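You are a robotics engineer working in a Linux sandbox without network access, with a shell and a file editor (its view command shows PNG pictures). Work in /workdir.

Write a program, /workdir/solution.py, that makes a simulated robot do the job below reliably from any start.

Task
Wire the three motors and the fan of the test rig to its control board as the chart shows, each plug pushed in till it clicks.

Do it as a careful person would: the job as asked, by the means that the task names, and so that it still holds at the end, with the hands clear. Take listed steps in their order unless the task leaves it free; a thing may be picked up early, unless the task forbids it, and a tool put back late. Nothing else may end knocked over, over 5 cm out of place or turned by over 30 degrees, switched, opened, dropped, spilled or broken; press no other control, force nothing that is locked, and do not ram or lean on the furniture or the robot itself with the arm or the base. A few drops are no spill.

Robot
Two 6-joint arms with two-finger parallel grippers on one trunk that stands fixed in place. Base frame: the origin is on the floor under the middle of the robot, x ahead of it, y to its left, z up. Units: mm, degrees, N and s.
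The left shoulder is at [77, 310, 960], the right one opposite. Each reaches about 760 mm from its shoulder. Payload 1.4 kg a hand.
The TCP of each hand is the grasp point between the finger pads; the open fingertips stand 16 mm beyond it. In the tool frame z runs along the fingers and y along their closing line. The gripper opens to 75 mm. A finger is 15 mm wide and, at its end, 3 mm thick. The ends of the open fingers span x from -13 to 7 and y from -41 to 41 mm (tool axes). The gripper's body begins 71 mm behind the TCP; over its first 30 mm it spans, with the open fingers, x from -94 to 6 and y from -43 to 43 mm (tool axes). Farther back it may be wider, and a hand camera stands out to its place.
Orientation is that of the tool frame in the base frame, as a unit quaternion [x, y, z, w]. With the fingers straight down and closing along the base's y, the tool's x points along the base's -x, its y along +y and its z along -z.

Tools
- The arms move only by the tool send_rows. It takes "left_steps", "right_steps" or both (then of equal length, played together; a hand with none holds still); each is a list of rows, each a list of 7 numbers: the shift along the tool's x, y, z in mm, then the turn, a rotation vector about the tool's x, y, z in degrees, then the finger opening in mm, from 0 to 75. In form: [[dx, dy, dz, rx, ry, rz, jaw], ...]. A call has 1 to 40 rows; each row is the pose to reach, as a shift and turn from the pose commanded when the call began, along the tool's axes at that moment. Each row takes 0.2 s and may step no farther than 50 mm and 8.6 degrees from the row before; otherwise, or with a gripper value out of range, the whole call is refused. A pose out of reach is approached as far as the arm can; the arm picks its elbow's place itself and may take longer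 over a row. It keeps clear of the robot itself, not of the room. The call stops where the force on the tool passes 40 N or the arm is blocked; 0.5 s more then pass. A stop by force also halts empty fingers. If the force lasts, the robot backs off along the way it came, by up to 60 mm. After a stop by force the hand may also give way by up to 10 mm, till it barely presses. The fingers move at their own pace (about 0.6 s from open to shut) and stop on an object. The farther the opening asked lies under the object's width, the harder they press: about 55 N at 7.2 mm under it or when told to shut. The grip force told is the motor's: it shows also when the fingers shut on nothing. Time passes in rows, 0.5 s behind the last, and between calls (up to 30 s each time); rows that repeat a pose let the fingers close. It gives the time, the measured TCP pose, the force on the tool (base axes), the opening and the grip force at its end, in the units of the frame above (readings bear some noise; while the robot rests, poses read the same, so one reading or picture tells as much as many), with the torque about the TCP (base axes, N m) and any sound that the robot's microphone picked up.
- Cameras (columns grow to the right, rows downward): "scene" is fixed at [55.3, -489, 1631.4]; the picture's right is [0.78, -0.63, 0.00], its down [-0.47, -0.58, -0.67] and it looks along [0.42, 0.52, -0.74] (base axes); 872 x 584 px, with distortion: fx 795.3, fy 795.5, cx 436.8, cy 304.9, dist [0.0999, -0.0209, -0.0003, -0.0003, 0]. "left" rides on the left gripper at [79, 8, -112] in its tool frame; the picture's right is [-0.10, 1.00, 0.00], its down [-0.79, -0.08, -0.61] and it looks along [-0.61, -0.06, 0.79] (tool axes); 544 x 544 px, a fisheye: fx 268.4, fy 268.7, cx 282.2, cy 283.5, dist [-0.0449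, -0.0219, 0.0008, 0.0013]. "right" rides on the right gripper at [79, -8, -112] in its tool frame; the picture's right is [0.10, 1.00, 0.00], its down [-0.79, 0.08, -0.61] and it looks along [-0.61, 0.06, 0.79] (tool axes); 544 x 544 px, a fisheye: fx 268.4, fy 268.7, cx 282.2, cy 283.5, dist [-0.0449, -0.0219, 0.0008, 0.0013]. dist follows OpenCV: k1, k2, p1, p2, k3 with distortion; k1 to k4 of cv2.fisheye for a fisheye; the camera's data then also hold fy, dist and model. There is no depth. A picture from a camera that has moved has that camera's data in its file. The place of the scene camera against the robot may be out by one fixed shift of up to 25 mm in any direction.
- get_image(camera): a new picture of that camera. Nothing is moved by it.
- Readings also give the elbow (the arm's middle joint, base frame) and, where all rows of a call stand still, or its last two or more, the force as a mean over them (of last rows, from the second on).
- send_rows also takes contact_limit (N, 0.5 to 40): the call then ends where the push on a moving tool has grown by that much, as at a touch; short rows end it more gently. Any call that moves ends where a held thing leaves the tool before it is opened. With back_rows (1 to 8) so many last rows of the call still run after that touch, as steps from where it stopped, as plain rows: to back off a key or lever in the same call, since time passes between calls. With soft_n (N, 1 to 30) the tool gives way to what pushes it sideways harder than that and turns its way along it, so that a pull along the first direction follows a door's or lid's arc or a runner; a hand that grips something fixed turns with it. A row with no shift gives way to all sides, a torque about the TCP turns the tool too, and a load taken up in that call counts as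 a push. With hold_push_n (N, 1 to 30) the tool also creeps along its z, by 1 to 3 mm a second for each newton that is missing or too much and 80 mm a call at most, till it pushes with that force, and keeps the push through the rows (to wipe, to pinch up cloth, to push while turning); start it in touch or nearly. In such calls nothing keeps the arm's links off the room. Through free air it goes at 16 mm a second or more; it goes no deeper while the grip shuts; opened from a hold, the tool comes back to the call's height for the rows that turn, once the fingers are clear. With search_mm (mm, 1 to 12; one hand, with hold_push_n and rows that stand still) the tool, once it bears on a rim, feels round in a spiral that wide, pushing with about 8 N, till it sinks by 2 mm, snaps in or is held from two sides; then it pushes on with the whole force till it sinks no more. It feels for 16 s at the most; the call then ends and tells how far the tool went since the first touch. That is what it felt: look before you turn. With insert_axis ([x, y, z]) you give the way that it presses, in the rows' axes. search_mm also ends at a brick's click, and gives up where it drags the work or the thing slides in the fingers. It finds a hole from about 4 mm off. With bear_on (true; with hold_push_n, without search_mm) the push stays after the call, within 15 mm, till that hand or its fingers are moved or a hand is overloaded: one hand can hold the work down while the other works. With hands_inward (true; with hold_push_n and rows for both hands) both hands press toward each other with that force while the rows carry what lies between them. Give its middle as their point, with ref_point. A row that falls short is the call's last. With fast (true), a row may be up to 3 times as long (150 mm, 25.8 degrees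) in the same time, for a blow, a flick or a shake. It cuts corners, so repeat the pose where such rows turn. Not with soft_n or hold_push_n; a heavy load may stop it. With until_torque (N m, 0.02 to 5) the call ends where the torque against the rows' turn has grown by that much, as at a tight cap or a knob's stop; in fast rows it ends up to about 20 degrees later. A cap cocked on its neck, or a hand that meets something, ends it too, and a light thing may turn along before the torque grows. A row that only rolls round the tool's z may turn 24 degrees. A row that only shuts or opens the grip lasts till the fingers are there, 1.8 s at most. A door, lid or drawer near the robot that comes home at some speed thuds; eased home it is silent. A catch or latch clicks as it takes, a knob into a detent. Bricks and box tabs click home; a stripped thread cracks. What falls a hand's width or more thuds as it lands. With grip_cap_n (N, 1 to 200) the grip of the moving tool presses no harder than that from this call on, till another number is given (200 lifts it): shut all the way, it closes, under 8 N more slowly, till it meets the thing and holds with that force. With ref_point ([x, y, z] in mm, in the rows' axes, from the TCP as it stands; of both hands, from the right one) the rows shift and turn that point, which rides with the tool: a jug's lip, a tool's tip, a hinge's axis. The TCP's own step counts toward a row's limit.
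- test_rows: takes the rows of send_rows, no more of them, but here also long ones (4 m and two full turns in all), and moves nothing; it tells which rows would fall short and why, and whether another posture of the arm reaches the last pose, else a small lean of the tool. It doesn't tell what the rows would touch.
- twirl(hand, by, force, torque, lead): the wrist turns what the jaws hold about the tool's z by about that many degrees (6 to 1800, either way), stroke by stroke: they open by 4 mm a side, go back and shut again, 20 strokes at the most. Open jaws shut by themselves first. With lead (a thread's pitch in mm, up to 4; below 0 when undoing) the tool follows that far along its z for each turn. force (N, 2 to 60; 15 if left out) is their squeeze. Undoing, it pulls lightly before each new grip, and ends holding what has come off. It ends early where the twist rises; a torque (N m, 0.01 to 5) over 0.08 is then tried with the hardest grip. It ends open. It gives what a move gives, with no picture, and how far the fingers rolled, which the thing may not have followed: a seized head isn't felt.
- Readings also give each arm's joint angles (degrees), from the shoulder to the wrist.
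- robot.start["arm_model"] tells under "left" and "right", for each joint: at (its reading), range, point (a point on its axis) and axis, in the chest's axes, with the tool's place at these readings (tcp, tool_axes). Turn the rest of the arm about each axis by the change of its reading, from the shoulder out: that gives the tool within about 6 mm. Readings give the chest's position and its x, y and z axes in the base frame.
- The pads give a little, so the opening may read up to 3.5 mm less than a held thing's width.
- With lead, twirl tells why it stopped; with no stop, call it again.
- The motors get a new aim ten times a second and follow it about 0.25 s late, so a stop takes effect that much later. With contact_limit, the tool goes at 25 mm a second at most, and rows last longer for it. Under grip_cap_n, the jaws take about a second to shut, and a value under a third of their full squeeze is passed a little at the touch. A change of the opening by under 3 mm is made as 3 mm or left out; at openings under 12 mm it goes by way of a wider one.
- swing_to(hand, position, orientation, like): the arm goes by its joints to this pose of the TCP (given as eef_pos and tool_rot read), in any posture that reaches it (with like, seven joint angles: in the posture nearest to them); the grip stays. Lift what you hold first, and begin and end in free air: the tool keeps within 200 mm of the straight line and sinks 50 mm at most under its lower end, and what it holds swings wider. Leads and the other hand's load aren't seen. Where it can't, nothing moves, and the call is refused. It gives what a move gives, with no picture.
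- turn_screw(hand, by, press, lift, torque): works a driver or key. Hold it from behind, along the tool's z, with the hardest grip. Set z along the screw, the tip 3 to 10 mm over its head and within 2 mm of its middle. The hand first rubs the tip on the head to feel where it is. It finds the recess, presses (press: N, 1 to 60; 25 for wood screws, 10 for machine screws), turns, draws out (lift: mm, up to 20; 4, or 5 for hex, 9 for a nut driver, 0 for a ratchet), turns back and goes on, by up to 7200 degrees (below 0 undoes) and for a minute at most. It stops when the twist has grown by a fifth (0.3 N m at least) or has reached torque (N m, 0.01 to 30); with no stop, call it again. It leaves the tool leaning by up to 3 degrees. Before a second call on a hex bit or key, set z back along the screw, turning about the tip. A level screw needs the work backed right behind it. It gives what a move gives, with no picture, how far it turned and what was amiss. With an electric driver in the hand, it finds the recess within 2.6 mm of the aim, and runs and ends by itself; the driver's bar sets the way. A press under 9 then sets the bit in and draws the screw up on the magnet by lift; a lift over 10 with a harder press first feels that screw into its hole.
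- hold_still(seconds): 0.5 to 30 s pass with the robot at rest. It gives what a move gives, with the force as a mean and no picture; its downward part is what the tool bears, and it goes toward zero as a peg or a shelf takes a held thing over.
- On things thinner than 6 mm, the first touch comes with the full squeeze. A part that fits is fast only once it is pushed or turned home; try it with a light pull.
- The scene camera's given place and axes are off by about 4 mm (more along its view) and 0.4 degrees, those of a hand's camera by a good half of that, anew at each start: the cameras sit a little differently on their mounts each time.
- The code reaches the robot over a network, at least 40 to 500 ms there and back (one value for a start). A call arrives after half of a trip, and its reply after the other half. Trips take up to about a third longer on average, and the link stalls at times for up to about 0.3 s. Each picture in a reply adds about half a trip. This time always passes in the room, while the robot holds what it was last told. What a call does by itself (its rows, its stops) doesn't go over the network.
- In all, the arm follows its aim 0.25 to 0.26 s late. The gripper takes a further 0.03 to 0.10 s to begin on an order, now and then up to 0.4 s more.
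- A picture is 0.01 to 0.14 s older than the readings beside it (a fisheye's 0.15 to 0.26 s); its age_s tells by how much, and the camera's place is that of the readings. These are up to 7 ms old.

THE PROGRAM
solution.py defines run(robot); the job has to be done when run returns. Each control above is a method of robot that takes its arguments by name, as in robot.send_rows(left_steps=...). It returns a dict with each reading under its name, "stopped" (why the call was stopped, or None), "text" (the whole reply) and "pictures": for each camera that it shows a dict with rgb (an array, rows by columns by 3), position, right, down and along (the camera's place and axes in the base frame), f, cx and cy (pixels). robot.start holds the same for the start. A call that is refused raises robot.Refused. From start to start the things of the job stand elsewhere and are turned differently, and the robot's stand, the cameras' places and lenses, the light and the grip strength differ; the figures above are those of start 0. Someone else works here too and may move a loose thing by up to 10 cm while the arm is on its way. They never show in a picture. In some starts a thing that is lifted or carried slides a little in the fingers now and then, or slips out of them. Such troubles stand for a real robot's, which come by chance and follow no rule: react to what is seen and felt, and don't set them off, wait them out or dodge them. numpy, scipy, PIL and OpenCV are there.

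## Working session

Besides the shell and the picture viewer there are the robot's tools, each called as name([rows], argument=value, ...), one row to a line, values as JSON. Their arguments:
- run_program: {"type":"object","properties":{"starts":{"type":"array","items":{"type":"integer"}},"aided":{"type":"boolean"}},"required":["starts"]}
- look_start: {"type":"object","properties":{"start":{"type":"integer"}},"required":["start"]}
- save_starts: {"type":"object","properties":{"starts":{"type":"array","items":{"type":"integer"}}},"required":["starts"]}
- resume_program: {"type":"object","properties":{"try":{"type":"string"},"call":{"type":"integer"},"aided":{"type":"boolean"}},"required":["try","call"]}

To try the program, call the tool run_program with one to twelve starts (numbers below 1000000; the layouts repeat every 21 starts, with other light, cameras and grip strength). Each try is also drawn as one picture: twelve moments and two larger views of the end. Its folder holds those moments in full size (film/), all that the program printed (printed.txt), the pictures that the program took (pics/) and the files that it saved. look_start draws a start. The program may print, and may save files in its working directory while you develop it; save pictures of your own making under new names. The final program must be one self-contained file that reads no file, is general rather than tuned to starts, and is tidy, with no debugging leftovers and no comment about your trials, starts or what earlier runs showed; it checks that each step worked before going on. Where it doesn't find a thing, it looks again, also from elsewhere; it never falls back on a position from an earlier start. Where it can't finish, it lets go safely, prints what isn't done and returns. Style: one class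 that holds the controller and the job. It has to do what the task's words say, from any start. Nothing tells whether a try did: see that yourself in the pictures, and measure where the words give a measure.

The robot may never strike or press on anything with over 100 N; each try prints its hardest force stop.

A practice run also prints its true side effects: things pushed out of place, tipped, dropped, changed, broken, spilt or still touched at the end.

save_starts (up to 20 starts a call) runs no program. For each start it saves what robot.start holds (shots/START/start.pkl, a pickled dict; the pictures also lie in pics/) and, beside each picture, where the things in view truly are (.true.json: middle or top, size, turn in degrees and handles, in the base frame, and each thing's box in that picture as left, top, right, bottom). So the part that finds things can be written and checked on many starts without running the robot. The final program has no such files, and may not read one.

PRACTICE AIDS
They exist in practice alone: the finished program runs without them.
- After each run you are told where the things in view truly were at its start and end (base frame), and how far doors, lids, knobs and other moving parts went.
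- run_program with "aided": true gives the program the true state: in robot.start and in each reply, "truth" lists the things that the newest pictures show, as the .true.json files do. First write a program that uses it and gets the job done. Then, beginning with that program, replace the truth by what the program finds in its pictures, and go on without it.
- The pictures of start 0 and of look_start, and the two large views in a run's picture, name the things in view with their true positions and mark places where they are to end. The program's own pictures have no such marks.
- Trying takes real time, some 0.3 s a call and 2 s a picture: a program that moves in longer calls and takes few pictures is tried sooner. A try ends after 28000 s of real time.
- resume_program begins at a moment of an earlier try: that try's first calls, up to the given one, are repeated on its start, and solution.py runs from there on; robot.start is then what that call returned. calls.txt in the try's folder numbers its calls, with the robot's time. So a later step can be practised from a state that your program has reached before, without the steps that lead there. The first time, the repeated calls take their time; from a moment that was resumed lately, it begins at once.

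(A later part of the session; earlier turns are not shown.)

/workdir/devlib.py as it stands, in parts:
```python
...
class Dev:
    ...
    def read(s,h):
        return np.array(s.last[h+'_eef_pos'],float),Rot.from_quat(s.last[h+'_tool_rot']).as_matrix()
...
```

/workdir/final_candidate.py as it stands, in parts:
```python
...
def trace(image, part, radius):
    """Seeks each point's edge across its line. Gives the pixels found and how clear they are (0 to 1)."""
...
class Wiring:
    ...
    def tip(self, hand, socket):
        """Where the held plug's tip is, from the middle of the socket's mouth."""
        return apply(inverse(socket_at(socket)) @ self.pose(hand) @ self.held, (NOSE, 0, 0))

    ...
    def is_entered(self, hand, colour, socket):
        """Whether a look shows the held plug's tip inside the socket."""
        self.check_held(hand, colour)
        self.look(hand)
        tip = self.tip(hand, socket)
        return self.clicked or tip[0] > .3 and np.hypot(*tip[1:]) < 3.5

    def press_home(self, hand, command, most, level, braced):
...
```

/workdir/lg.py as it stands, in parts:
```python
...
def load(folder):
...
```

View /workdir/start0/pics/000_scene.png

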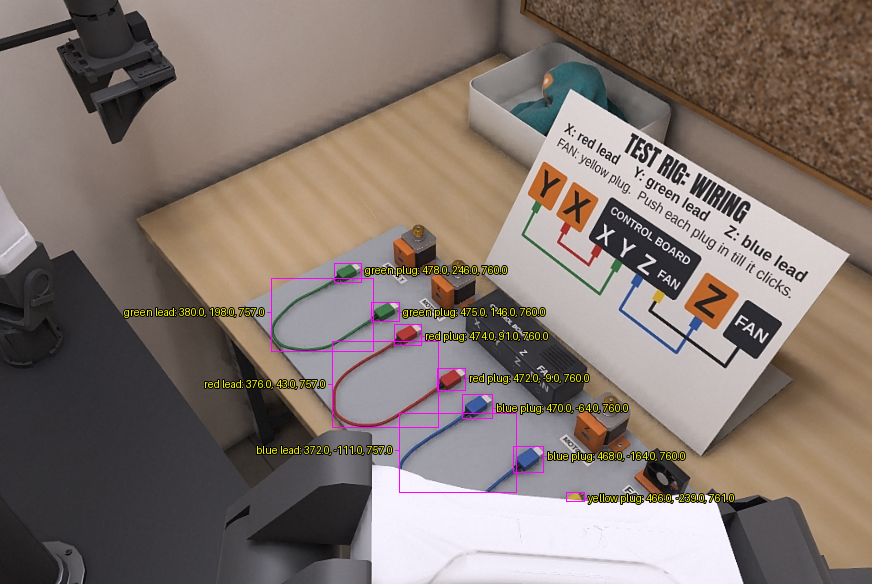

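```bash
cd /workdir && ls runs | tail -12 && ls runs/041* | head -20 && cat st.py && cat dev.py
```

```text
038_start52
038_start53
038_start54
038_start55
039_start54
040_start45
041_start56
041_start57
041_start58
041_start59
041_start60
041_start61
runs/041_start56:
calls.txt
film
film.png
log.pkl
pics
printed.txt
solution.py
trace.txt

runs/041_start57:
calls.txt
film
film.png
log.pkl
pics
printed.txt
solution.py
trace.txt

import sys, re, glob, numpy as np
rows = {}
for f in sorted(sum((glob.glob('/workdir/runs/%s*/trace.txt' % a) for a in sys.argv[1:]), [])):
    name = f.split('/')[-2]
    for l in open(f):
        t = l.replace('[', ' ').replace(']', ' ').replace(',', ' ').split()
        add = lambda k, v: rows.setdefault(k, []).append((v, name, t[0]))
        if t[1] == '!!':
            if 'snap' not in l: print(name, l.strip()[:140])
            continue
        if t[2] == 'calib': add('calib share', float(t[-1])); continue
        add('rig share', float(t[1]))
        if t[2] == 'held': add('held |z|', -abs(float(t[5]))); add('held share', float(t[6]))
        if t[2] == 'blob': add('blob share', float(t[-1])); add('blob area', float(t[4]))
        if t[2] == 'down': add('down share', float(t[4]))
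        if t[2] == 'socket':
            if float(t[-1]) > .45: add('socket depth', float(t[-2])); add('socket share', float(t[-1]))
            else: add('empty share', -float(t[-1]))
        if t[2] == 'shut': add('gap', -min(abs(float(t[3]) - 16), abs(float(t[3]) - 12.3))); add('grip', float(t[4]))
        if t[2] == 'tip' and t[-1] == 'True': add('seated tip', float(t[3]))
        if t[2] == 'tip' and t[-1] == 'False': add('entered tip', float(t[3])); add('entered off', -np.hypot(float(t[4]), float(t[5])))
        if t[2] in ('MISS', 'LOST', 'trouble'): print(name, l.strip()[:140])
for k, v in rows.items():
    v.sort(); print('%-13s n=%d med %.2f worst' % (k, len(v), v[len(v) // 2][0]), ['%.2f %s:%s' % (a, b[4:].replace('start', ''), c) for a, b, c in v[:5]])


# ---- development wrapper ----
import pickle as _pk, sys as _sys
np.set_printoptions(suppress=True, linewidth=200, precision=1)
def six(p): return np.r_[p[:3, 3], turn_of(p)]
class Spy:
    def __init__(s, robot):
        s.r = robot; s.start = robot.start; s.Refused = robot.Refused; s.n = 0; s.replies = []; s.out = open('trace.txt', 'w')
    def __getattr__(s, k):
        f = getattr(s.r, k)
        def g(*a, **kw):
            rep = f(*a, **kw); s.n += 1
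            s.replies.append((s.n, k, kw, {a: b for a, b in rep.items() if a not in ('pictures', 'truth')}))
            if rep.get('stopped') or rep.get('heard'): print(s.n, '!!', k, rep.get('stopped'), rep.get('heard'), file=s.out)
            if rep.get('stopped'): print(s.n, '!!', rep.get('stopped')[:90])
            return rep
        return g
class Dev(Wiring):
    LOG = []; forces = []; colour = None; share = 0
    def picture(s, hand):
        s.last = Wiring.picture(s, hand); return s.last
    def look(s, hand):
        try: v = Wiring.look(s, hand)
        except RuntimeError: v = None
        picture = s.last
        s.LOG.append(dict(n=s.robot.n, tag='', picture={k: x for k, x in picture.items() if k != 'rgb'}, seen=v and v['seen'], held=s.held, mount=s.mount[hand], gap=s.gap(hand), hand=hand, colour=s.colour, share=s.share, aim=s.aim[hand], plugged=list(s.plugged), guess=s.pose(hand)))
        if v is None:
            s.note('LOST rig'); raise RuntimeError("the rig isn't in sight")
        return v
    def note(s, *a):
        print(s.robot.n, '%.2f' % s.share, *a, file=s.robot.out)
        if a[0][:4].isupper(): print(s.robot.n, *a)
def run(robot):
    robot = Spy(robot); w = Dev(robot)
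    try: w.run()
    finally:
        robot.out.close(); _pk.dump(dict(log=w.LOG, replies=robot.replies, start={k: v for k, v in robot.start.items() if k != 'truth'}), open('log.pkl', 'wb'))
```

```bash
cd /workdir && for d in runs/03[5-9]* runs/04*; do for f in $(find $d -name printed.txt); do grep -H -B1 "MISS" $f | cut -c1-200; done; done | head -80
```

```text
runs/038_start50/printed.txt-215 PULL 0 [-30.9   0.5  -3.9] [-0.8, 0.0, 0.2]
runs/038_start50/printed.txt:305 MISS [-1.4 -0.4 -4.7]
runs/041_start59/printed.txt-motor Y: the plug has slipped out of the fingers
runs/041_start59/printed.txt:167 MISS [-4.1 -0.9 -4.6]
runs/041_start59/printed.txt:180 MISS [-0.9  0.   1.6]
--
runs/041_start59/printed.txt-189 PULL 1 [-31.6  -3.9  -1.1] [0.0, -0.4, -0.8]
runs/041_start59/printed.txt:223 MISS [-3.4 -0.6 -3. ]
runs/041_start59/printed.txt:236 MISS [-0.8  0.1  0.9]
--
runs/041_start59/printed.txt-242 PULL 2 [-15.1  -5.1  -0.9] [-0.8, 0.6, -0.8]
runs/041_start59/printed.txt:275 MISS [-0.2  0.1  0.4]
runs/041_start59/printed.txt:288 MISS [-0.3  0.2  0.4]
runs/041_start59/printed.txt:301 MISS [-2.9  0.4 -5.4]
```

```bash
cd /workdir && sed -n '/^14[0-9] /,$p' runs/041_start59/trace.txt | awk '$1<335' | cut -c1-170; cat drop.py
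```

```text
143 0.86 socket motor Y 0.0 -4.2 0.22
143 0.86 blob green 451 [ 20.7 186.    1.3] 0.73
143 0.86 blob green 541 [ 33.8 249.8 -16.2] 0.71
145 0.83 down 60 0.87 plug [ 33.8 249.  -16.9] err [-2.3 -4.1 -4.3 -0.5  2.7  1.1]
147 0.77 down 28 0.94 plug [ 33.9 249.  -16.8] err [-0.1 -0.4  2.2 -0.  -0.1 -0.1]
149 0.71 down 12 0.82 plug [ 33.  249.6 -16.7] err [ 3.3 -0.8  0.4 -0.  -0.5 -0.1]
151 0.72 down 0 0.86 plug [ 31.8 249.5 -18.3] err [-0.9  0.7 -0.6 -0.   0.   1.4]
153 0.71 shut 15.7 54.3 [-0.1  0.   0.1  0.   0.   0. ]
153 0.71 held 15.7 0.5 1.1 0.8
156 0.71 held 15.7 0.0 -0.0 0.76
158 0.78 held 15.7 0.3 0.2 0.7
158 0.78 near 26 [-1.4 -1.4  1.1] [-0.1  0.2  0. ] [0.3, 0.7, 0.0]
160 0.77 held 15.7 0.0 0.0 0.7
160 0.77 near 16 [-0.9  0.5 -2. ] [-0.   0.4  0. ] [-0.1, 0.1, -0.2]
162 0.82 held 15.7 0.1 0.3 0.75
162 0.82 near 8 [-0.4 -0.8  0.8] [-0.2  0.2  0. ] [-0.5, 0.2, -0.1]
164 0.84 held 15.7 -0.3 0.2 0.75
164 0.84 near 3 [-1.1 -0.1 -1.4] [-0.   0.5  0.1] [-1.7, 0.2, 0.4]
167 0.83 tip [-4.1 -0.9 -4.6] [-0.1  1.6 -0.4] [-11.2, 1.7, 1.6] False
167 0.83 MISS [-4.1 -0.9 -4.6]
171 0.77 held 15.7 0.2 0.2 0.7
171 0.77 near 26 [ 6.4  4.  -0.6] [-0.  -0.4  0.4] [0.1, -0.4, -0.6]
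173 0.78 held 15.7 0.3 0.2 0.74
173 0.78 near 16 [-1.3 -1.1  1.8] [-0.1 -0.7  0.3] [-2.0, 0.7, 0.2]
175 0.79 held 15.7 -0.1 0.0 0.65
175 0.79 near 8 [-0.2 -2.5  1.6] [-0.  -0.6  0.1] [-0.2, 0.0, -0.4]
177 0.84 held 15.7 -0.1 -0.3 0.8
177 0.84 near 3 [-1.  -1.1  1. ] [ 0.  -0.5  0.1] [-0.7, -0.6, -0.8]
180 0.83 tip [-0.9  0.   1.6] [ 0.3 -0.5 -0.1] [-9.6, 0.7, 2.2] False
180 0.83 MISS [-0.9  0.   1.6]
184 0.75 held 15.7 0.1 0.0 0.85
184 0.75 near 26 [12.1  5.3  2. ] [-0.1 -1.6  1.2] [1.8, -1.0, -0.5]
184 0.75 trouble motor Y the plug doesn't get to the socket
186 0.75 PULL 2 [-13.2  -2.9   0.1] [-0.3, 0.6, 0.5]
188 0.75 pulled [0.0, -0.4, -0.8]
189 0.78 PULL 1 [-31.6  -3.9  -1.1] [0.0, -0.4, -0.8]
191 0.84 lay 2746 [ 31.8 249.5 -18.3] [ 15 272   0]
199 0.86 socket motor Y 0.0 -4.1 0.19
199 0.86 blob green 441 [ 21.6 184.6   9.4] 0.89
199 0.86 blob green 528 [ 28.2 272.9   0.2] 0.66
201 0.79 down 60 0.96 plug [ 28.4 272.8   0.5] err [-3.8 -2.7 -4.7 -0.2  1.7  0.1]
203 0.74 down 28 0.95 plug [ 28.6 272.5  -0.6] err [ 1.9 -1.2  4.7 -0.5 -0.4  0.7]
205 0.74 down 12 0.85 plug [ 27.5 272.3  -2. ] err [ 0.4  1.3 -0.3  0.5  0.4  1.4]
207 0.74 down 0 0.83 plug [ 25.5 272.8  -2. ] err [ 1.7  0.5 -0.3 -0.3  0.   0.4]
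209 0.73 shut 15.9 54.2 [-2.6  0.   0.3  0.   0.   0. ]
209 0.73 held 15.9 0.1 0.5 0.71
212 0.77 held 15.9 0.2 0.1 0.76
214 0.75 held 15.9 0.3 0.2 0.76
214 0.75 near 26 [-2.5 -2.  -1.8] [ 0.2 -0.1 -0. ] [-0.6, 0.5, -0.6]
216 0.78 held 15.9 0.3 0.3 0.85
216 0.78 near 16 [ 0.4 -0.6  0.1] [ 0.2 -0.1  0.2] [-0.2, 1.0, 0.2]
218 0.83 held 15.9 0.0 0.1 0.86
218 0.83 near 8 [-0.6 -0.2 -0.3] [0.2 0.  0.2] [-0.6, 0.7, 0.3]
220 0.85 held 15.9 0.1 0.2 0.9
220 0.85 near 3 [-0.4 -0.6 -1.6] [0.2 0.3 0.1] [-1.5, 0.6, 0.1]
223 0.82 tip [-3.4 -0.6 -3. ] [ 0.1  1.1 -0. ] [-9.1, 1.3, 0.2] False
223 0.82 MISS [-3.4 -0.6 -3. ]
227 0.78 held 15.9 0.1 0.4 0.7
227 0.78 near 26 [5.6 3.6 0.9] [ 0.  -0.2  0.2] [0.7, 0.1, 0.5]
229 0.79 held 15.9 0.1 0.2 0.76
229 0.79 near 16 [-1.7 -1.1  2.8] [-0.1 -0.5  0.2] [-1.0, 0.6, 0.2]
231 0.81 held 15.9 0.1 0.2 0.81
231 0.81 near 8 [-0.6 -1.9  1.1] [-0.2 -0.6  0.1] [-0.3, 0.2, 0.8]
233 0.82 held 15.9 -0.0 0.1 0.95
233 0.82 near 3 [-1.7  0.1 -0.4] [-0.1 -0.4  0.2] [0.3, -0.1, -0.6]
236 0.84 tip [-0.8  0.1  0.9] [-0.  -0.   0.1] [-8.4, 1.8, -1.0] False
236 0.84 MISS [-0.8  0.1  0.9]
240 0.78 held 15.9 0.2 0.3 0.7
240 0.78 near 26 [11.6  5.1  1.8] [-0.1 -1.8  1.2] [0.8, 0.3, -0.7]
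240 0.78 trouble motor Y the plug doesn't get to the socket
242 0.75 PULL 2 [-15.1  -5.1  -0.9] [-0.8, 0.6, -0.8]
244 0.82 lay 2048 [ 25.5 272.8  -2. ] [ 15 276   0]
251 0.86 socket motor Y 0.0 -4.4 0.21
251 0.86 blob green 427 [ 23.1 183.8   8.9] 0.92
251 0.86 blob green 533 [ 24.7 278.6   0.6] 0.65
253 0.80 down 60 0.96 plug [ 25.  277.7   0.3] err [-2.4 -2.2 -4.3 -0.2  1.9  0.9]
255 0.71 down 28 0.95 plug [ 25.2 277.7   0.3] err [ 0.5 -1.4  3.6 -0.3 -0.5 -0. ]
257 0.75 down 12 0.91 plug [ 24.9 277.7  -0. ] err [-0.2  0.6 -0.   0.2 -0.2 -0.2]
259 0.72 down 0 0.85 plug [ 23.4 277.8  -0.9] err [0.2 1.  0.5 0.1 0.2 0.8]
261 0.73 shut 15.9 54.4 [-0.6  0.  -0.3  0.   0.   0. ]
261 0.73 held 15.9 0.3 0.4 0.7
264 0.73 held 15.9 0.2 -0.2 0.8
266 0.76 held 15.9 0.3 0.1 0.95
266 0.76 near 26 [-1.9 -0.6  0.2] [0.2 0.3 0.1] [0.2, 0.5, -0.1]
268 0.75 held 15.9 0.3 0.3 0.7
268 0.75 near 16 [ 0.1 -2.4  1. ] [-0.3 -0.3  0.1] [-0.6, -0.7, -0.2]
270 0.78 held 15.9 0.2 0.0 0.85
270 0.78 near 8 [ 0.3 -0.5 -0.7] [-0.4 -0.2  0. ] [-0.3, 1.1, -0.4]
272 0.84 held 15.9 0.2 0.1 0.8
272 0.84 near 3 [-0.2 -0.8 -0.7] [-0.4 -0.1  0.1] [-1.1, -0.5, -0.1]
275 0.82 tip [-0.2  0.1  0.4] [-0.   0.2 -0. ] [-9.7, -0.1, 1.2] False
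275 0.82 MISS [-0.2  0.1  0.4]
279 0.79 held 15.9 -0.0 0.3 0.71
279 0.79 near 26 [5.6 3.2 1.4] [ 0.  -0.5  0.8] [1.5, 0.0, -1.1]
281 0.75 held 15.9 0.0 0.2 0.76
281 0.75 near 16 [-1.7 -2.4  2.3] [ 0.1 -0.2 -0.1] [-0.3, 0.0, -0.4]
283 0.82 held 15.9 0.2 0.2 0.95
283 0.82 near 8 [-1.  -0.3  0.1] [ 0.2  0.1 -0.1] [0.8, 0.5, -0.4]
285 0.84 held 15.9 0.1 0.0 0.85
285 0.84 near 3 [-0.5 -0.3 -0.6] [ 0.2  0.1 -0.1] [0.5, -1.0, -0.2]
288 0.83 tip [-0.3  0.2  0.4] [ 0.1 -0.  -0.2] [-9.7, 1.2, -0.9] False
288 0.83 MISS [-0.3  0.2  0.4]
292 0.77 held 15.9 0.2 0.1 1.0
292 0.77 near 26 [6.8 2.6 1.4] [-0.4 -1.1  0.2] [1.0, -0.3, -0.1]
294 0.78 held 15.9 0.1 0.1 0.91
294 0.78 near 16 [-3.5 -0.7  1.6] [-0.2 -0.  -0.3] [0.4, 0.3, 0.8]
296 0.78 held 15.9 0.2 0.1 0.9
296 0.78 near 8 [-1.8 -0.9  0.1] [-0.1  0.1 -0.3] [-0.6, 0.4, -0.1]
298 0.83 held 15.9 -0.1 -0.0 0.76
298 0.83 near 3 [-1.4 -0.2 -0.6] [-0.   0.3 -0.2] [-1.0, 0.0, 0.4]
301 0.83 tip [-2.9  0.4 -5.4] [ 0.1  1.1 -0.2] [-9.6, 1.4, 0.6] False
301 0.83 MISS [-2.9  0.4 -5.4]
305 0.78 held 15.9 0.1 0.0 0.76
305 0.78 near 26 [ 4.4  4.  -0.6] [ 0.1 -0.3  0.6] [-0.2, 0.7, 0.2]
307 0.79 held 15.9 -0.0 0.2 0.65
307 0.79 near 16 [-0.3 -3.3  4. ] [ 0.1 -0.6 -0.1] [-0.7, -0.4, -0.4]
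309 0.81 held 15.9 0.2 0.1 0.9
309 0.81 near 8 [-1.5 -1.9  1.1] [ 0.2 -0.4 -0.2] [-1.0, -0.1, 0.5]
311 0.83 held 15.9 -0.1 -0.0 0.86
311 0.83 near 3 [-0.   0.2  0.4] [ 0.1 -0.3 -0.1] [-0.6, 0.0, -0.6]
314 0.85 tip [0.4 0.1 0.3] [-0.2 -0.5 -0.5] [-10.2, 1.2, 1.9] False
315 0.85 push 12 1.7 [-10.79, 0.9, -0.28] False
316 0.85 push 14 2.2 [-10.9, 0.87, -0.22] False
317 !! send_rows None snap
317 0.85 push 16 4.4 [-11.87, 1.24, 1.45] True
317 0.85 result left 22 16 True
320 0.85 tip [5.  0.  0.4] [-0.4 -1.1 -0.2] [-0.7, 0.2, 2.0] True
324 0.79 socket motor Y 1.0 -3.1 0.92
328 0.93 socket board Y 0.0 -2.0 0.0
328 0.93 blob green 472 [ 33.4 174.    8.3] 0.55
330 0.83 down 60 0.94 plug [ 33.9 174.5   7.9] err [ 1.3 -6.8 -1.8 -0.3 -0.2  0.9]
332 0.73 down 28 0.97 plug [ 34.2 174.2   8.3] err [ 2.   0.   2.5 -0.1 -0.4 -0.1]
334 0.70 down 12 0.9 plug [ 34.6 174.2   8. ] err [ 1.   0.6  0.4  0.  -0.5  0.1]

# ---- fault injection ----
_Dev = Dev
class Dev(_Dev):
    done = set(); rng = None
    def drop(s, hand):
        s.set_jaw(hand, 30); s.set_jaw(hand, 0); s.note('DROP at', six(s.pose(hand) @ s.held)[:3])
    def carry(s, hand, colour, socket):
        if s.rng is None: s.rng = np.random.default_rng(int(abs(s.robot.start['left_eef_pos'][0]) * 1000))
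        if socket not in s.done:
            s.done.add(socket)
            u = s.rng.uniform(0.1, .9) if socket in ("board Y", "board FAN") else s.rng.uniform(0, 1.6)
            s.shift(hand, (0, 0, 38), rest=0)
            goal = frame((0, -10 * HANDS[hand], 21)) @ socket_at(socket, -48) @ inverse(s.held)
            way = inverse(s.pose(hand)) @ goal; k = min(u, 1)
            s.move(hand, s.pose(hand) @ frame(k * way[:3, 3], k * turn_of(way)))
            if u > 1:
                s.move(hand, socket_at(socket, -NOSE - s.rng.uniform(4, 26)) @ inverse(s.held), pace=8)
            s.drop(hand); s.check_held(hand, colour)
        _Dev.carry(s, hand, colour, socket)
```

```bash
cd /workdir && python - <<'E'
import glob,numpy as np
rows=[]
for f in sorted(glob.glob('runs/0[23]*/trace.txt')+glob.glob('runs/04*/trace.txt')):
    L=[l.replace('[',' ').replace(']',' ').replace(',',' ').split() for l in open(f)]
    for i,t in enumerate(L):
        if len(t)>5 and t[2]=='tip' and t[-1]=='False':
            miss = i+1<len(L) and L[i+1][2]=='MISS'
            seated=next((float(u[3]) for u in L[i+1:i+14] if len(u)>5 and u[2]=='tip' and u[-1]=='True'),np.nan)
            rows.append((f.split('/')[1],t[0],float(t[3]),float(t[4]),float(t[5]),miss,seated))
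print(len(rows))
x=np.array([r[2] for r in rows]); print(np.percentile(x,[0,1,5,25,50,75,95,100]))
s=np.array([r[6] for r in rows]); print(np.nanpercentile(s,[0,1,5,25,50,75,95,100]))
for r in rows:
    if r[2]<1.2 or r[5]: print(r)
E
```

```text
585
[-41.7    -2.816   0.9     1.9     2.6     3.4     5.18   11.4  ]
[ 5.     5.713  6.4    7.1    7.95   8.5    9.635 11.3  ]
('022_start11', '106', 0.9, 0.1, -0.0, False, 7.1)
('025_start0', '217', 0.9, -0.5, 0.1, False, 6.9)
('025_start20', '220', 0.9, -0.2, 0.1, False, 7.1)
('026_start24', '159', 0.3, 0.0, 0.7, True, nan)
('026_start24', '172', 0.1, -0.0, 1.5, True, nan)
('026_start24', '184', -2.8, -0.5, -4.6, True, nan)
('026_start24', '197', 0.7, 0.1, 1.5, False, 6.2)
('026_start24', '275', 0.0, -1.5, -0.1, True, nan)
('026_start24', '327', -41.7, 1.5, -4.5, False, nan)
('026_start24', '359', 0.1, -1.7, -0.4, True, nan)
('026_start25', '159', 0.7, 0.0, 0.2, False, 6.4)
('026_start27', '273', 1.1, 0.3, 0.1, False, 7.4)
('026_start27', '329', 0.9, -0.1, 0.7, False, 6.3)
('027_start28', '282', 1.1, -0.2, 0.4, False, 5.6)
('027_start30', '531', 11.3, 0.5, 4.7, True, nan)
('027_start30', '543', 11.2, -0.3, 8.1, True, nan)
('027_start30', '556', 11.4, 1.3, 3.9, True, nan)
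('027_start30', '569', 11.3, 1.7, 4.9, True, nan)
('027_start30', '582', 11.4, -0.2, 5.2, True, nan)
('027_start30', '686', 0.6, 0.2, -0.0, False, nan)
('027_start30', '725', -37.8, -3.4, -7.5, False, nan)
('028_start29', '843', -5.6, 1.9, -4.7, False, nan)
('028_start29', '920', 0.9, 0.2, -0.5, False, 6.5)
('028_start29', '923', 0.9, 0.2, -0.5, False, 6.5)
('028_start31', '120', 1.1, 0.2, 0.1, False, 5.9)
('028_start31', '223', 1.0, 0.2, 0.2, False, 6.6)
('030_start33', '312', 0.4, -0.1, -0.7, False, nan)
('030_start33', '315', 0.4, -0.1, -0.8, False, nan)
('030_start34', '106', 0.9, -0.0, -0.0, False, 7.0)
('030_start34', '164', 1.0, 0.2, 0.6, False, 6.4)
('030_start38', '167', 0.8, 0.1, 0.2, False, 6.1)
('031_start46', '30', -0.1, 1.7, -3.6, True, nan)
('031_start46', '43', -0.0, -1.2, 1.8, True, nan)
('031_start46', '243', 1.1, -0.3, 0.3, False, 6.3)
('031_start47', '222', 1.0, -0.2, 0.3, False, 6.1)
('037_start51', '206', 1.0, -0.0, 0.4, False, 6.6)
('037_start52', '103', 1.1, 0.2, 0.1, False, 5.9)
('038_start50', '305', -1.4, -0.4, -4.7, True, nan)
('041_start56', '157', 1.0, -0.0, 0.3, False, 6.5)
('041_start57', '329', 1.0, -0.2, 0.4, False, 6.6)
('041_start59', '167', -4.1, -0.9, -4.6, True, nan)
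('041_start59', '180', -0.9, 0.0, 1.6, True, nan)
('041_start59', '223', -3.4, -0.6, -3.0, True, nan)
('041_start59', '236', -0.8, 0.1, 0.9, True, nan)
('041_start59', '275', -0.2, 0.1, 0.4, True, nan)
('041_start59', '288', -0.3, 0.2, 0.4, True, nan)
('041_start59', '301', -2.9, 0.4, -5.4, True, nan)
('041_start59', '314', 0.4, 0.1, 0.3, False, 5.0)
('041_start60', '384', 1.1, -0.1, -0.4, False, 7.4)
('041_start61', '161', 0.9, 0.0, 0.7, False, 5.7)
```

```bash
cd /workdir && python - <<'E'
s=open('job.py').read()
a='''        return self.clicked or tip[0] > .3 and np.hypot(*tip[1:]) < 3.5
'''
b='''        off_axis = np.hypot(*tip[1:])
        return self.clicked or off_axis < 3.5 and tip[0] > (-1.5 if off_axis < 1.3 else .3)
'''
assert s.count(a)==1
s=s.replace(a,b)
a='''        """Whether a look shows the held plug's tip inside the socket."""
'''
b='''        """Whether a look shows the held plug's tip inside the socket, or centred in its mouth."""
'''
assert s.count(a)==1
s=s.replace(a,b)
open('job.py','w').write(s)
E
python build.py && cp solution.py final_candidate.py && grep -n -i "dev\|note(\|open(\|pickle\|truth" solution.py; python -c "import ast;ast.parse(open('solution.py').read())"; ls shots | head -30; ls shots/0 2>/dev/null
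```

```text
unused def __init__
1058 lines
0
1
10
11
12
13
14
15
16
17
18
19
2
20
21
22
23
3
4
42
5
6
63
7
8
9
pics
start.pkl
```

run_program(starts=[100,101,102,103,104,105])

```text
start 100: the program ran to its end; ended at 439 s after 278 calls; force stops 0; side effects: none; picture: runs/042_start100/film.png
truly, at the start (base frame, mm): green lead middle [351.0, 145.0, 757.0]; green plug middle [448.0, 195.0, 760.0], turned -90.0 degrees; green plug middle [448.0, 95.0, 760.0], turned -90.0 degrees; red lead middle [351.0, -10.0, 757.0]; red plug middle [448.0, 40.0, 760.0], turned -90.0 degrees; red plug middle [447.0, -60.0, 760.0], turned -90.0 degrees; blue lead middle [351.0, -165.0, 757.0]; blue plug middle [447.0, -115.0, 760.0], turned -90.0 degrees; blue plug middle [447.0, -215.0, 760.0], turned -90.0 degrees; fan lead middle [389.0, -350.0, 756.0]; yellow plug middle [448.0, -290.0, 761.0], turned -90.0 degrees; test rig middle [434.0, -90.0, 782.0], turned -90.0 degrees; wiring chart middle [690.0, -130.0, 873.0], turned -90.0 degrees
truly, at the end (base frame, mm): green lead middle [427.0, 43.0, 769.0]; green plug middle [508.0, 154.0, 776.0], turned -88.0 degrees; green plug middle [507.0, -69.0, 776.0], turned -93.0 degrees; red lead middle [411.0, 18.0, 764.0]; red plug middle [508.0, 60.0, 776.0], turned -92.0 degrees; red plug middle [508.0, -27.0, 776.0], turned -90.0 degrees; blue lead middle [413.0, -175.0, 764.0]; blue plug middle [508.0, -112.0, 776.0], turned -89.0 degrees; blue plug middle [507.0, -240.0, 776.0], turned -91.0 degrees; fan lead middle [421.0, -262.0, 759.0]; yellow plug middle [507.0, -153.0, 775.0], turned -90.0 degrees; test rig middle [435.0, -90.0, 782.0], turned -90.0 degrees; wiring chart middle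 [690.0, -130.0, 873.0], turned -90.0 degrees

start 101: the program ran to its end; ended at 327 s after 276 calls; force stops 0; side effects: none; picture: runs/042_start101/film.png
truly, at the start (base frame, mm): green lead middle [301.0, 95.0, 757.0]; green plug middle [398.0, 145.0, 760.0], turned -90.0 degrees; green plug middle [398.0, 45.0, 760.0], turned -90.0 degrees; red lead middle [301.0, -60.0, 757.0]; red plug middle [397.0, -10.0, 760.0], turned -90.0 degrees; red plug middle [397.0, -110.0, 760.0], turned -90.0 degrees; blue lead middle [301.0, -215.0, 757.0]; blue plug middle [397.0, -165.0, 760.0], turned -90.0 degrees; blue plug middle [397.0, -265.0, 760.0], turned -90.0 degrees; fan lead middle [339.0, -400.0, 756.0]; yellow plug middle [398.0, -340.0, 761.0], turned -90.0 degrees; test rig middle [384.0, -140.0, 782.0], turned -90.0 degrees; wiring chart middle [646.0, -170.0, 873.0], turned -89.0 degrees
truly, at the end (base frame, mm): green lead middle [377.0, -7.0, 769.0]; green plug middle [457.0, 104.0, 776.0], turned -88.0 degrees; green plug middle [457.0, -119.0, 776.0], turned -92.0 degrees; red lead middle [361.0, -32.0, 764.0]; red plug middle [457.0, 10.0, 776.0], turned -91.0 degrees; red plug middle [458.0, -77.0, 776.0], turned -90.0 degrees; blue lead middle [362.0, -225.0, 764.0]; blue plug middle [457.0, -161.0, 776.0], turned -89.0 degrees; blue plug middle [456.0, -290.0, 776.0], turned -91.0 degrees; fan lead middle [371.0, -312.0, 760.0]; yellow plug middle [458.0, -203.0, 776.0], turned -90.0 degrees; test rig middle [385.0, -140.0, 782.0], turned -90.0 degrees; wiring chart middle [646.0, -170.0, 873.0], turned -89.0 degrees

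start 102: the program ran to its end; ended at 405 s after 279 calls; force stops 0; side effects: none; picture: runs/042_start102/film.png
truly, at the start (base frame, mm): green lead middle [296.0, 195.0, 757.0]; green plug middle [393.0, 244.0, 760.0], turned -91.0 degrees; green plug middle [392.0, 144.0, 760.0], turned -91.0 degrees; red lead middle [294.0, 40.0, 757.0]; red plug middle [391.0, 89.0, 760.0], turned -91.0 degrees; red plug middle [390.0, -11.0, 760.0], turned -91.0 degrees; blue lead middle [293.0, -115.0, 757.0]; blue plug middle [390.0, -66.0, 760.0], turned -91.0 degrees; blue plug middle [389.0, -166.0, 760.0], turned -91.0 degrees; fan lead middle [329.0, -300.0, 756.0]; yellow plug middle [388.0, -241.0, 761.0], turned -91.0 degrees; test rig middle [377.0, -41.0, 782.0], turned -91.0 degrees; wiring chart middle [640.0, -80.0, 873.0], turned -90.0 degrees
truly, at the end (base frame, mm): green lead middle [371.0, 92.0, 769.0]; green plug middle [453.0, 203.0, 776.0], turned -88.0 degrees; green plug middle [450.0, -20.0, 776.0], turned -93.0 degrees; red lead middle [355.0, 67.0, 764.0]; red plug middle [452.0, 109.0, 776.0], turned -92.0 degrees; red plug middle [451.0, 21.0, 776.0], turned -89.0 degrees; blue lead middle [354.0, -126.0, 764.0]; blue plug middle [450.0, -63.0, 776.0], turned -90.0 degrees; blue plug middle [448.0, -191.0, 776.0], turned -91.0 degrees; fan lead middle [361.0, -212.0, 760.0]; yellow plug middle [450.0, -105.0, 776.0], turned -91.0 degrees; test rig middle [377.0, -41.0, 782.0], turned -91.0 degrees; wiring chart middle [640.0, -80.0, 873.0], turned -90.0 degrees

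start 103: the program ran to its end; ended at 411 s after 276 calls; force stops 0; side effects: none; picture: runs/042_start103/film.png
truly, at the start (base frame, mm): green lead middle [325.0, 94.0, 757.0]; green plug middle [422.0, 143.0, 760.0], turned -91.0 degrees; green plug middle [421.0, 43.0, 760.0], turned -91.0 degrees; red lead middle [323.0, -61.0, 757.0]; red plug middle [420.0, -12.0, 760.0], turned -91.0 degrees; red plug middle [419.0, -112.0, 760.0], turned -91.0 degrees; blue lead middle [321.0, -216.0, 757.0]; blue plug middle [418.0, -167.0, 760.0], turned -91.0 degrees; blue plug middle [417.0, -267.0, 760.0], turned -91.0 degrees; fan lead middle [358.0, -401.0, 756.0]; yellow plug middle [416.0, -342.0, 761.0], turned -91.0 degrees; test rig middle [406.0, -142.0, 782.0], turned -91.0 degrees; wiring chart middle [706.0, -170.0, 873.0], turned -90.0 degrees
truly, at the end (base frame, mm): green lead middle [398.0, -9.0, 768.0]; green plug middle [481.0, 101.0, 776.0], turned -87.0 degrees; green plug middle [478.0, -121.0, 776.0], turned -95.0 degrees; red lead middle [383.0, -35.0, 764.0]; red plug middle [481.0, 7.0, 776.0], turned -92.0 degrees; red plug middle [479.0, -80.0, 776.0], turned -90.0 degrees; blue lead middle [384.0, -227.0, 764.0]; blue plug middle [479.0, -164.0, 776.0], turned -90.0 degrees; blue plug middle [477.0, -293.0, 776.0], turned -91.0 degrees; fan lead middle [390.0, -314.0, 760.0]; yellow plug middle [478.0, -206.0, 776.0], turned -90.0 degrees; test rig middle [406.0, -142.0, 782.0], turned -91.0 degrees; wiring chart middle [706.0, -170.0, 873.0], turned -90.0 degrees

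start 104: the program ran to its end; ended at 337 s after 282 calls; force stops 0; side effects: none; picture: runs/042_start104/film.png
truly, at the start (base frame, mm): green lead middle [351.0, 145.0, 757.0]; green plug middle [448.0, 195.0, 760.0], turned -90.0 degrees; green plug middle [448.0, 95.0, 760.0], turned -90.0 degrees; red lead middle [351.0, -10.0, 757.0]; red plug middle [448.0, 40.0, 760.0], turned -90.0 degrees; red plug middle [447.0, -60.0, 760.0], turned -90.0 degrees; blue lead middle [351.0, -165.0, 757.0]; blue plug middle [447.0, -115.0, 760.0], turned -90.0 degrees; blue plug middle [447.0, -215.0, 760.0], turned -90.0 degrees; fan lead middle [389.0, -350.0, 756.0]; yellow plug middle [448.0, -290.0, 761.0], turned -90.0 degrees
truly, at the end (base frame, mm): green lead middle [426.0, 42.0, 768.0]; green plug middle [507.0, 154.0, 776.0], turned -87.0 degrees; green plug middle [507.0, -69.0, 776.0], turned -92.0 degrees; red lead middle [411.0, 17.0, 763.0]; red plug middle [507.0, 60.0, 776.0], turned -92.0 degrees; red plug middle [508.0, -27.0, 776.0], turned -90.0 degrees; blue lead middle [412.0, -176.0, 764.0]; blue plug middle [506.0, -111.0, 776.0], turned -88.0 degrees; blue plug middle [507.0, -240.0, 776.0], turned -91.0 degrees; fan lead middle [421.0, -263.0, 760.0]; yellow plug middle [508.0, -153.0, 776.0], turned -90.0 degrees; test rig middle [435.0, -90.0, 782.0], turned -90.0 degrees; wiring chart middle [696.0, -115.0, 873.0], turned -90.0 degrees

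start 105: the program ran to its end; ended at 401 s after 280 calls; force stops 0; side effects: none; picture: runs/042_start105/film.png
truly, at the start (base frame, mm): green lead middle [380.0, 198.0, 757.0]; green plug middle [478.0, 246.0, 760.0], turned -91.0 degrees; green plug middle [475.0, 146.0, 760.0], turned -91.0 degrees; red lead middle [376.0, 43.0, 757.0]; red plug middle [474.0, 91.0, 760.0], turned -91.0 degrees; red plug middle [472.0, -9.0, 760.0], turned -91.0 degrees; blue lead middle [372.0, -111.0, 757.0]; blue plug middle [470.0, -64.0, 760.0], turned -91.0 degrees; blue plug middle [468.0, -164.0, 760.0], turned -91.0 degrees; fan lead middle [406.0, -297.0, 756.0]; yellow plug middle [466.0, -239.0, 761.0], turned -91.0 degrees
truly, at the end (base frame, mm): green lead middle [453.0, 94.0, 768.0]; green plug middle [537.0, 204.0, 776.0], turned -89.0 degrees; green plug middle [531.0, -19.0, 776.0], turned -94.0 degrees; red lead middle [436.0, 69.0, 763.0]; red plug middle [535.0, 110.0, 776.0], turned -92.0 degrees; red plug middle [531.0, 22.0, 776.0], turned -91.0 degrees; blue lead middle [434.0, -124.0, 764.0]; blue plug middle [530.0, -62.0, 776.0], turned -91.0 degrees; blue plug middle [527.0, -191.0, 776.0], turned -92.0 degrees; fan lead middle [440.0, -211.0, 760.0]; yellow plug middle [529.0, -104.0, 776.0], turned -92.0 degrees; test rig middle [458.0, -39.0, 782.0], turned -91.0 degrees
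```

```bash
cd /workdir && python - <<'E'
import pickle,cv2,numpy as np
ims=[]
for s in range(21):
    d=pickle.load(open(f'shots/{s}/start.pkl','rb'))
    im=d['pictures']['scene']['rgb']
    im=cv2.resize(im[20:520,260:872],(367,300),interpolation=cv2.INTER_AREA).copy()
    cv2.putText(im,str(s),(5,20),0,.7,(255,255,0),2)
    ims.append(im)
ims+= [np.zeros_like(ims[0])]*4
m=np.vstack([np.hstack(ims[i*5:i*5+5]) for i in range(5)])
cv2.imwrite('view/charts.png',m[...,::-1])
E
```

```text
(no output)
```

```bash
cd /workdir && for d in runs/042*; do echo "$d: [$(cat $d/printed.txt)]"; done; head -12 runs/042_start100/calls.txt | cut -c1-200; grep -c -i "snap\|click" runs/042*/calls.txt
```

```text
runs/042_start100: []
runs/042_start101: []
runs/042_start102: []
runs/042_start103: []
runs/042_start104: []
runs/042_start105: []
1 2.1 s send_rows
2 3.8 s send_rows
3 4.2 s get_image
4 6.1 s get_image
5 9.7 s send_rows
6 10.1 s get_image
7 12.1 s send_rows
8 12.5 s get_image
9 14.6 s send_rows
10 14.9 s get_image
11 16.9 s send_rows
12 17.2 s get_image
runs/042_start100/calls.txt:0
runs/042_start101/calls.txt:0
runs/042_start102/calls.txt:0
runs/042_start103/calls.txt:0
runs/042_start104/calls.txt:0
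runs/042_start105/calls.txt:0
```

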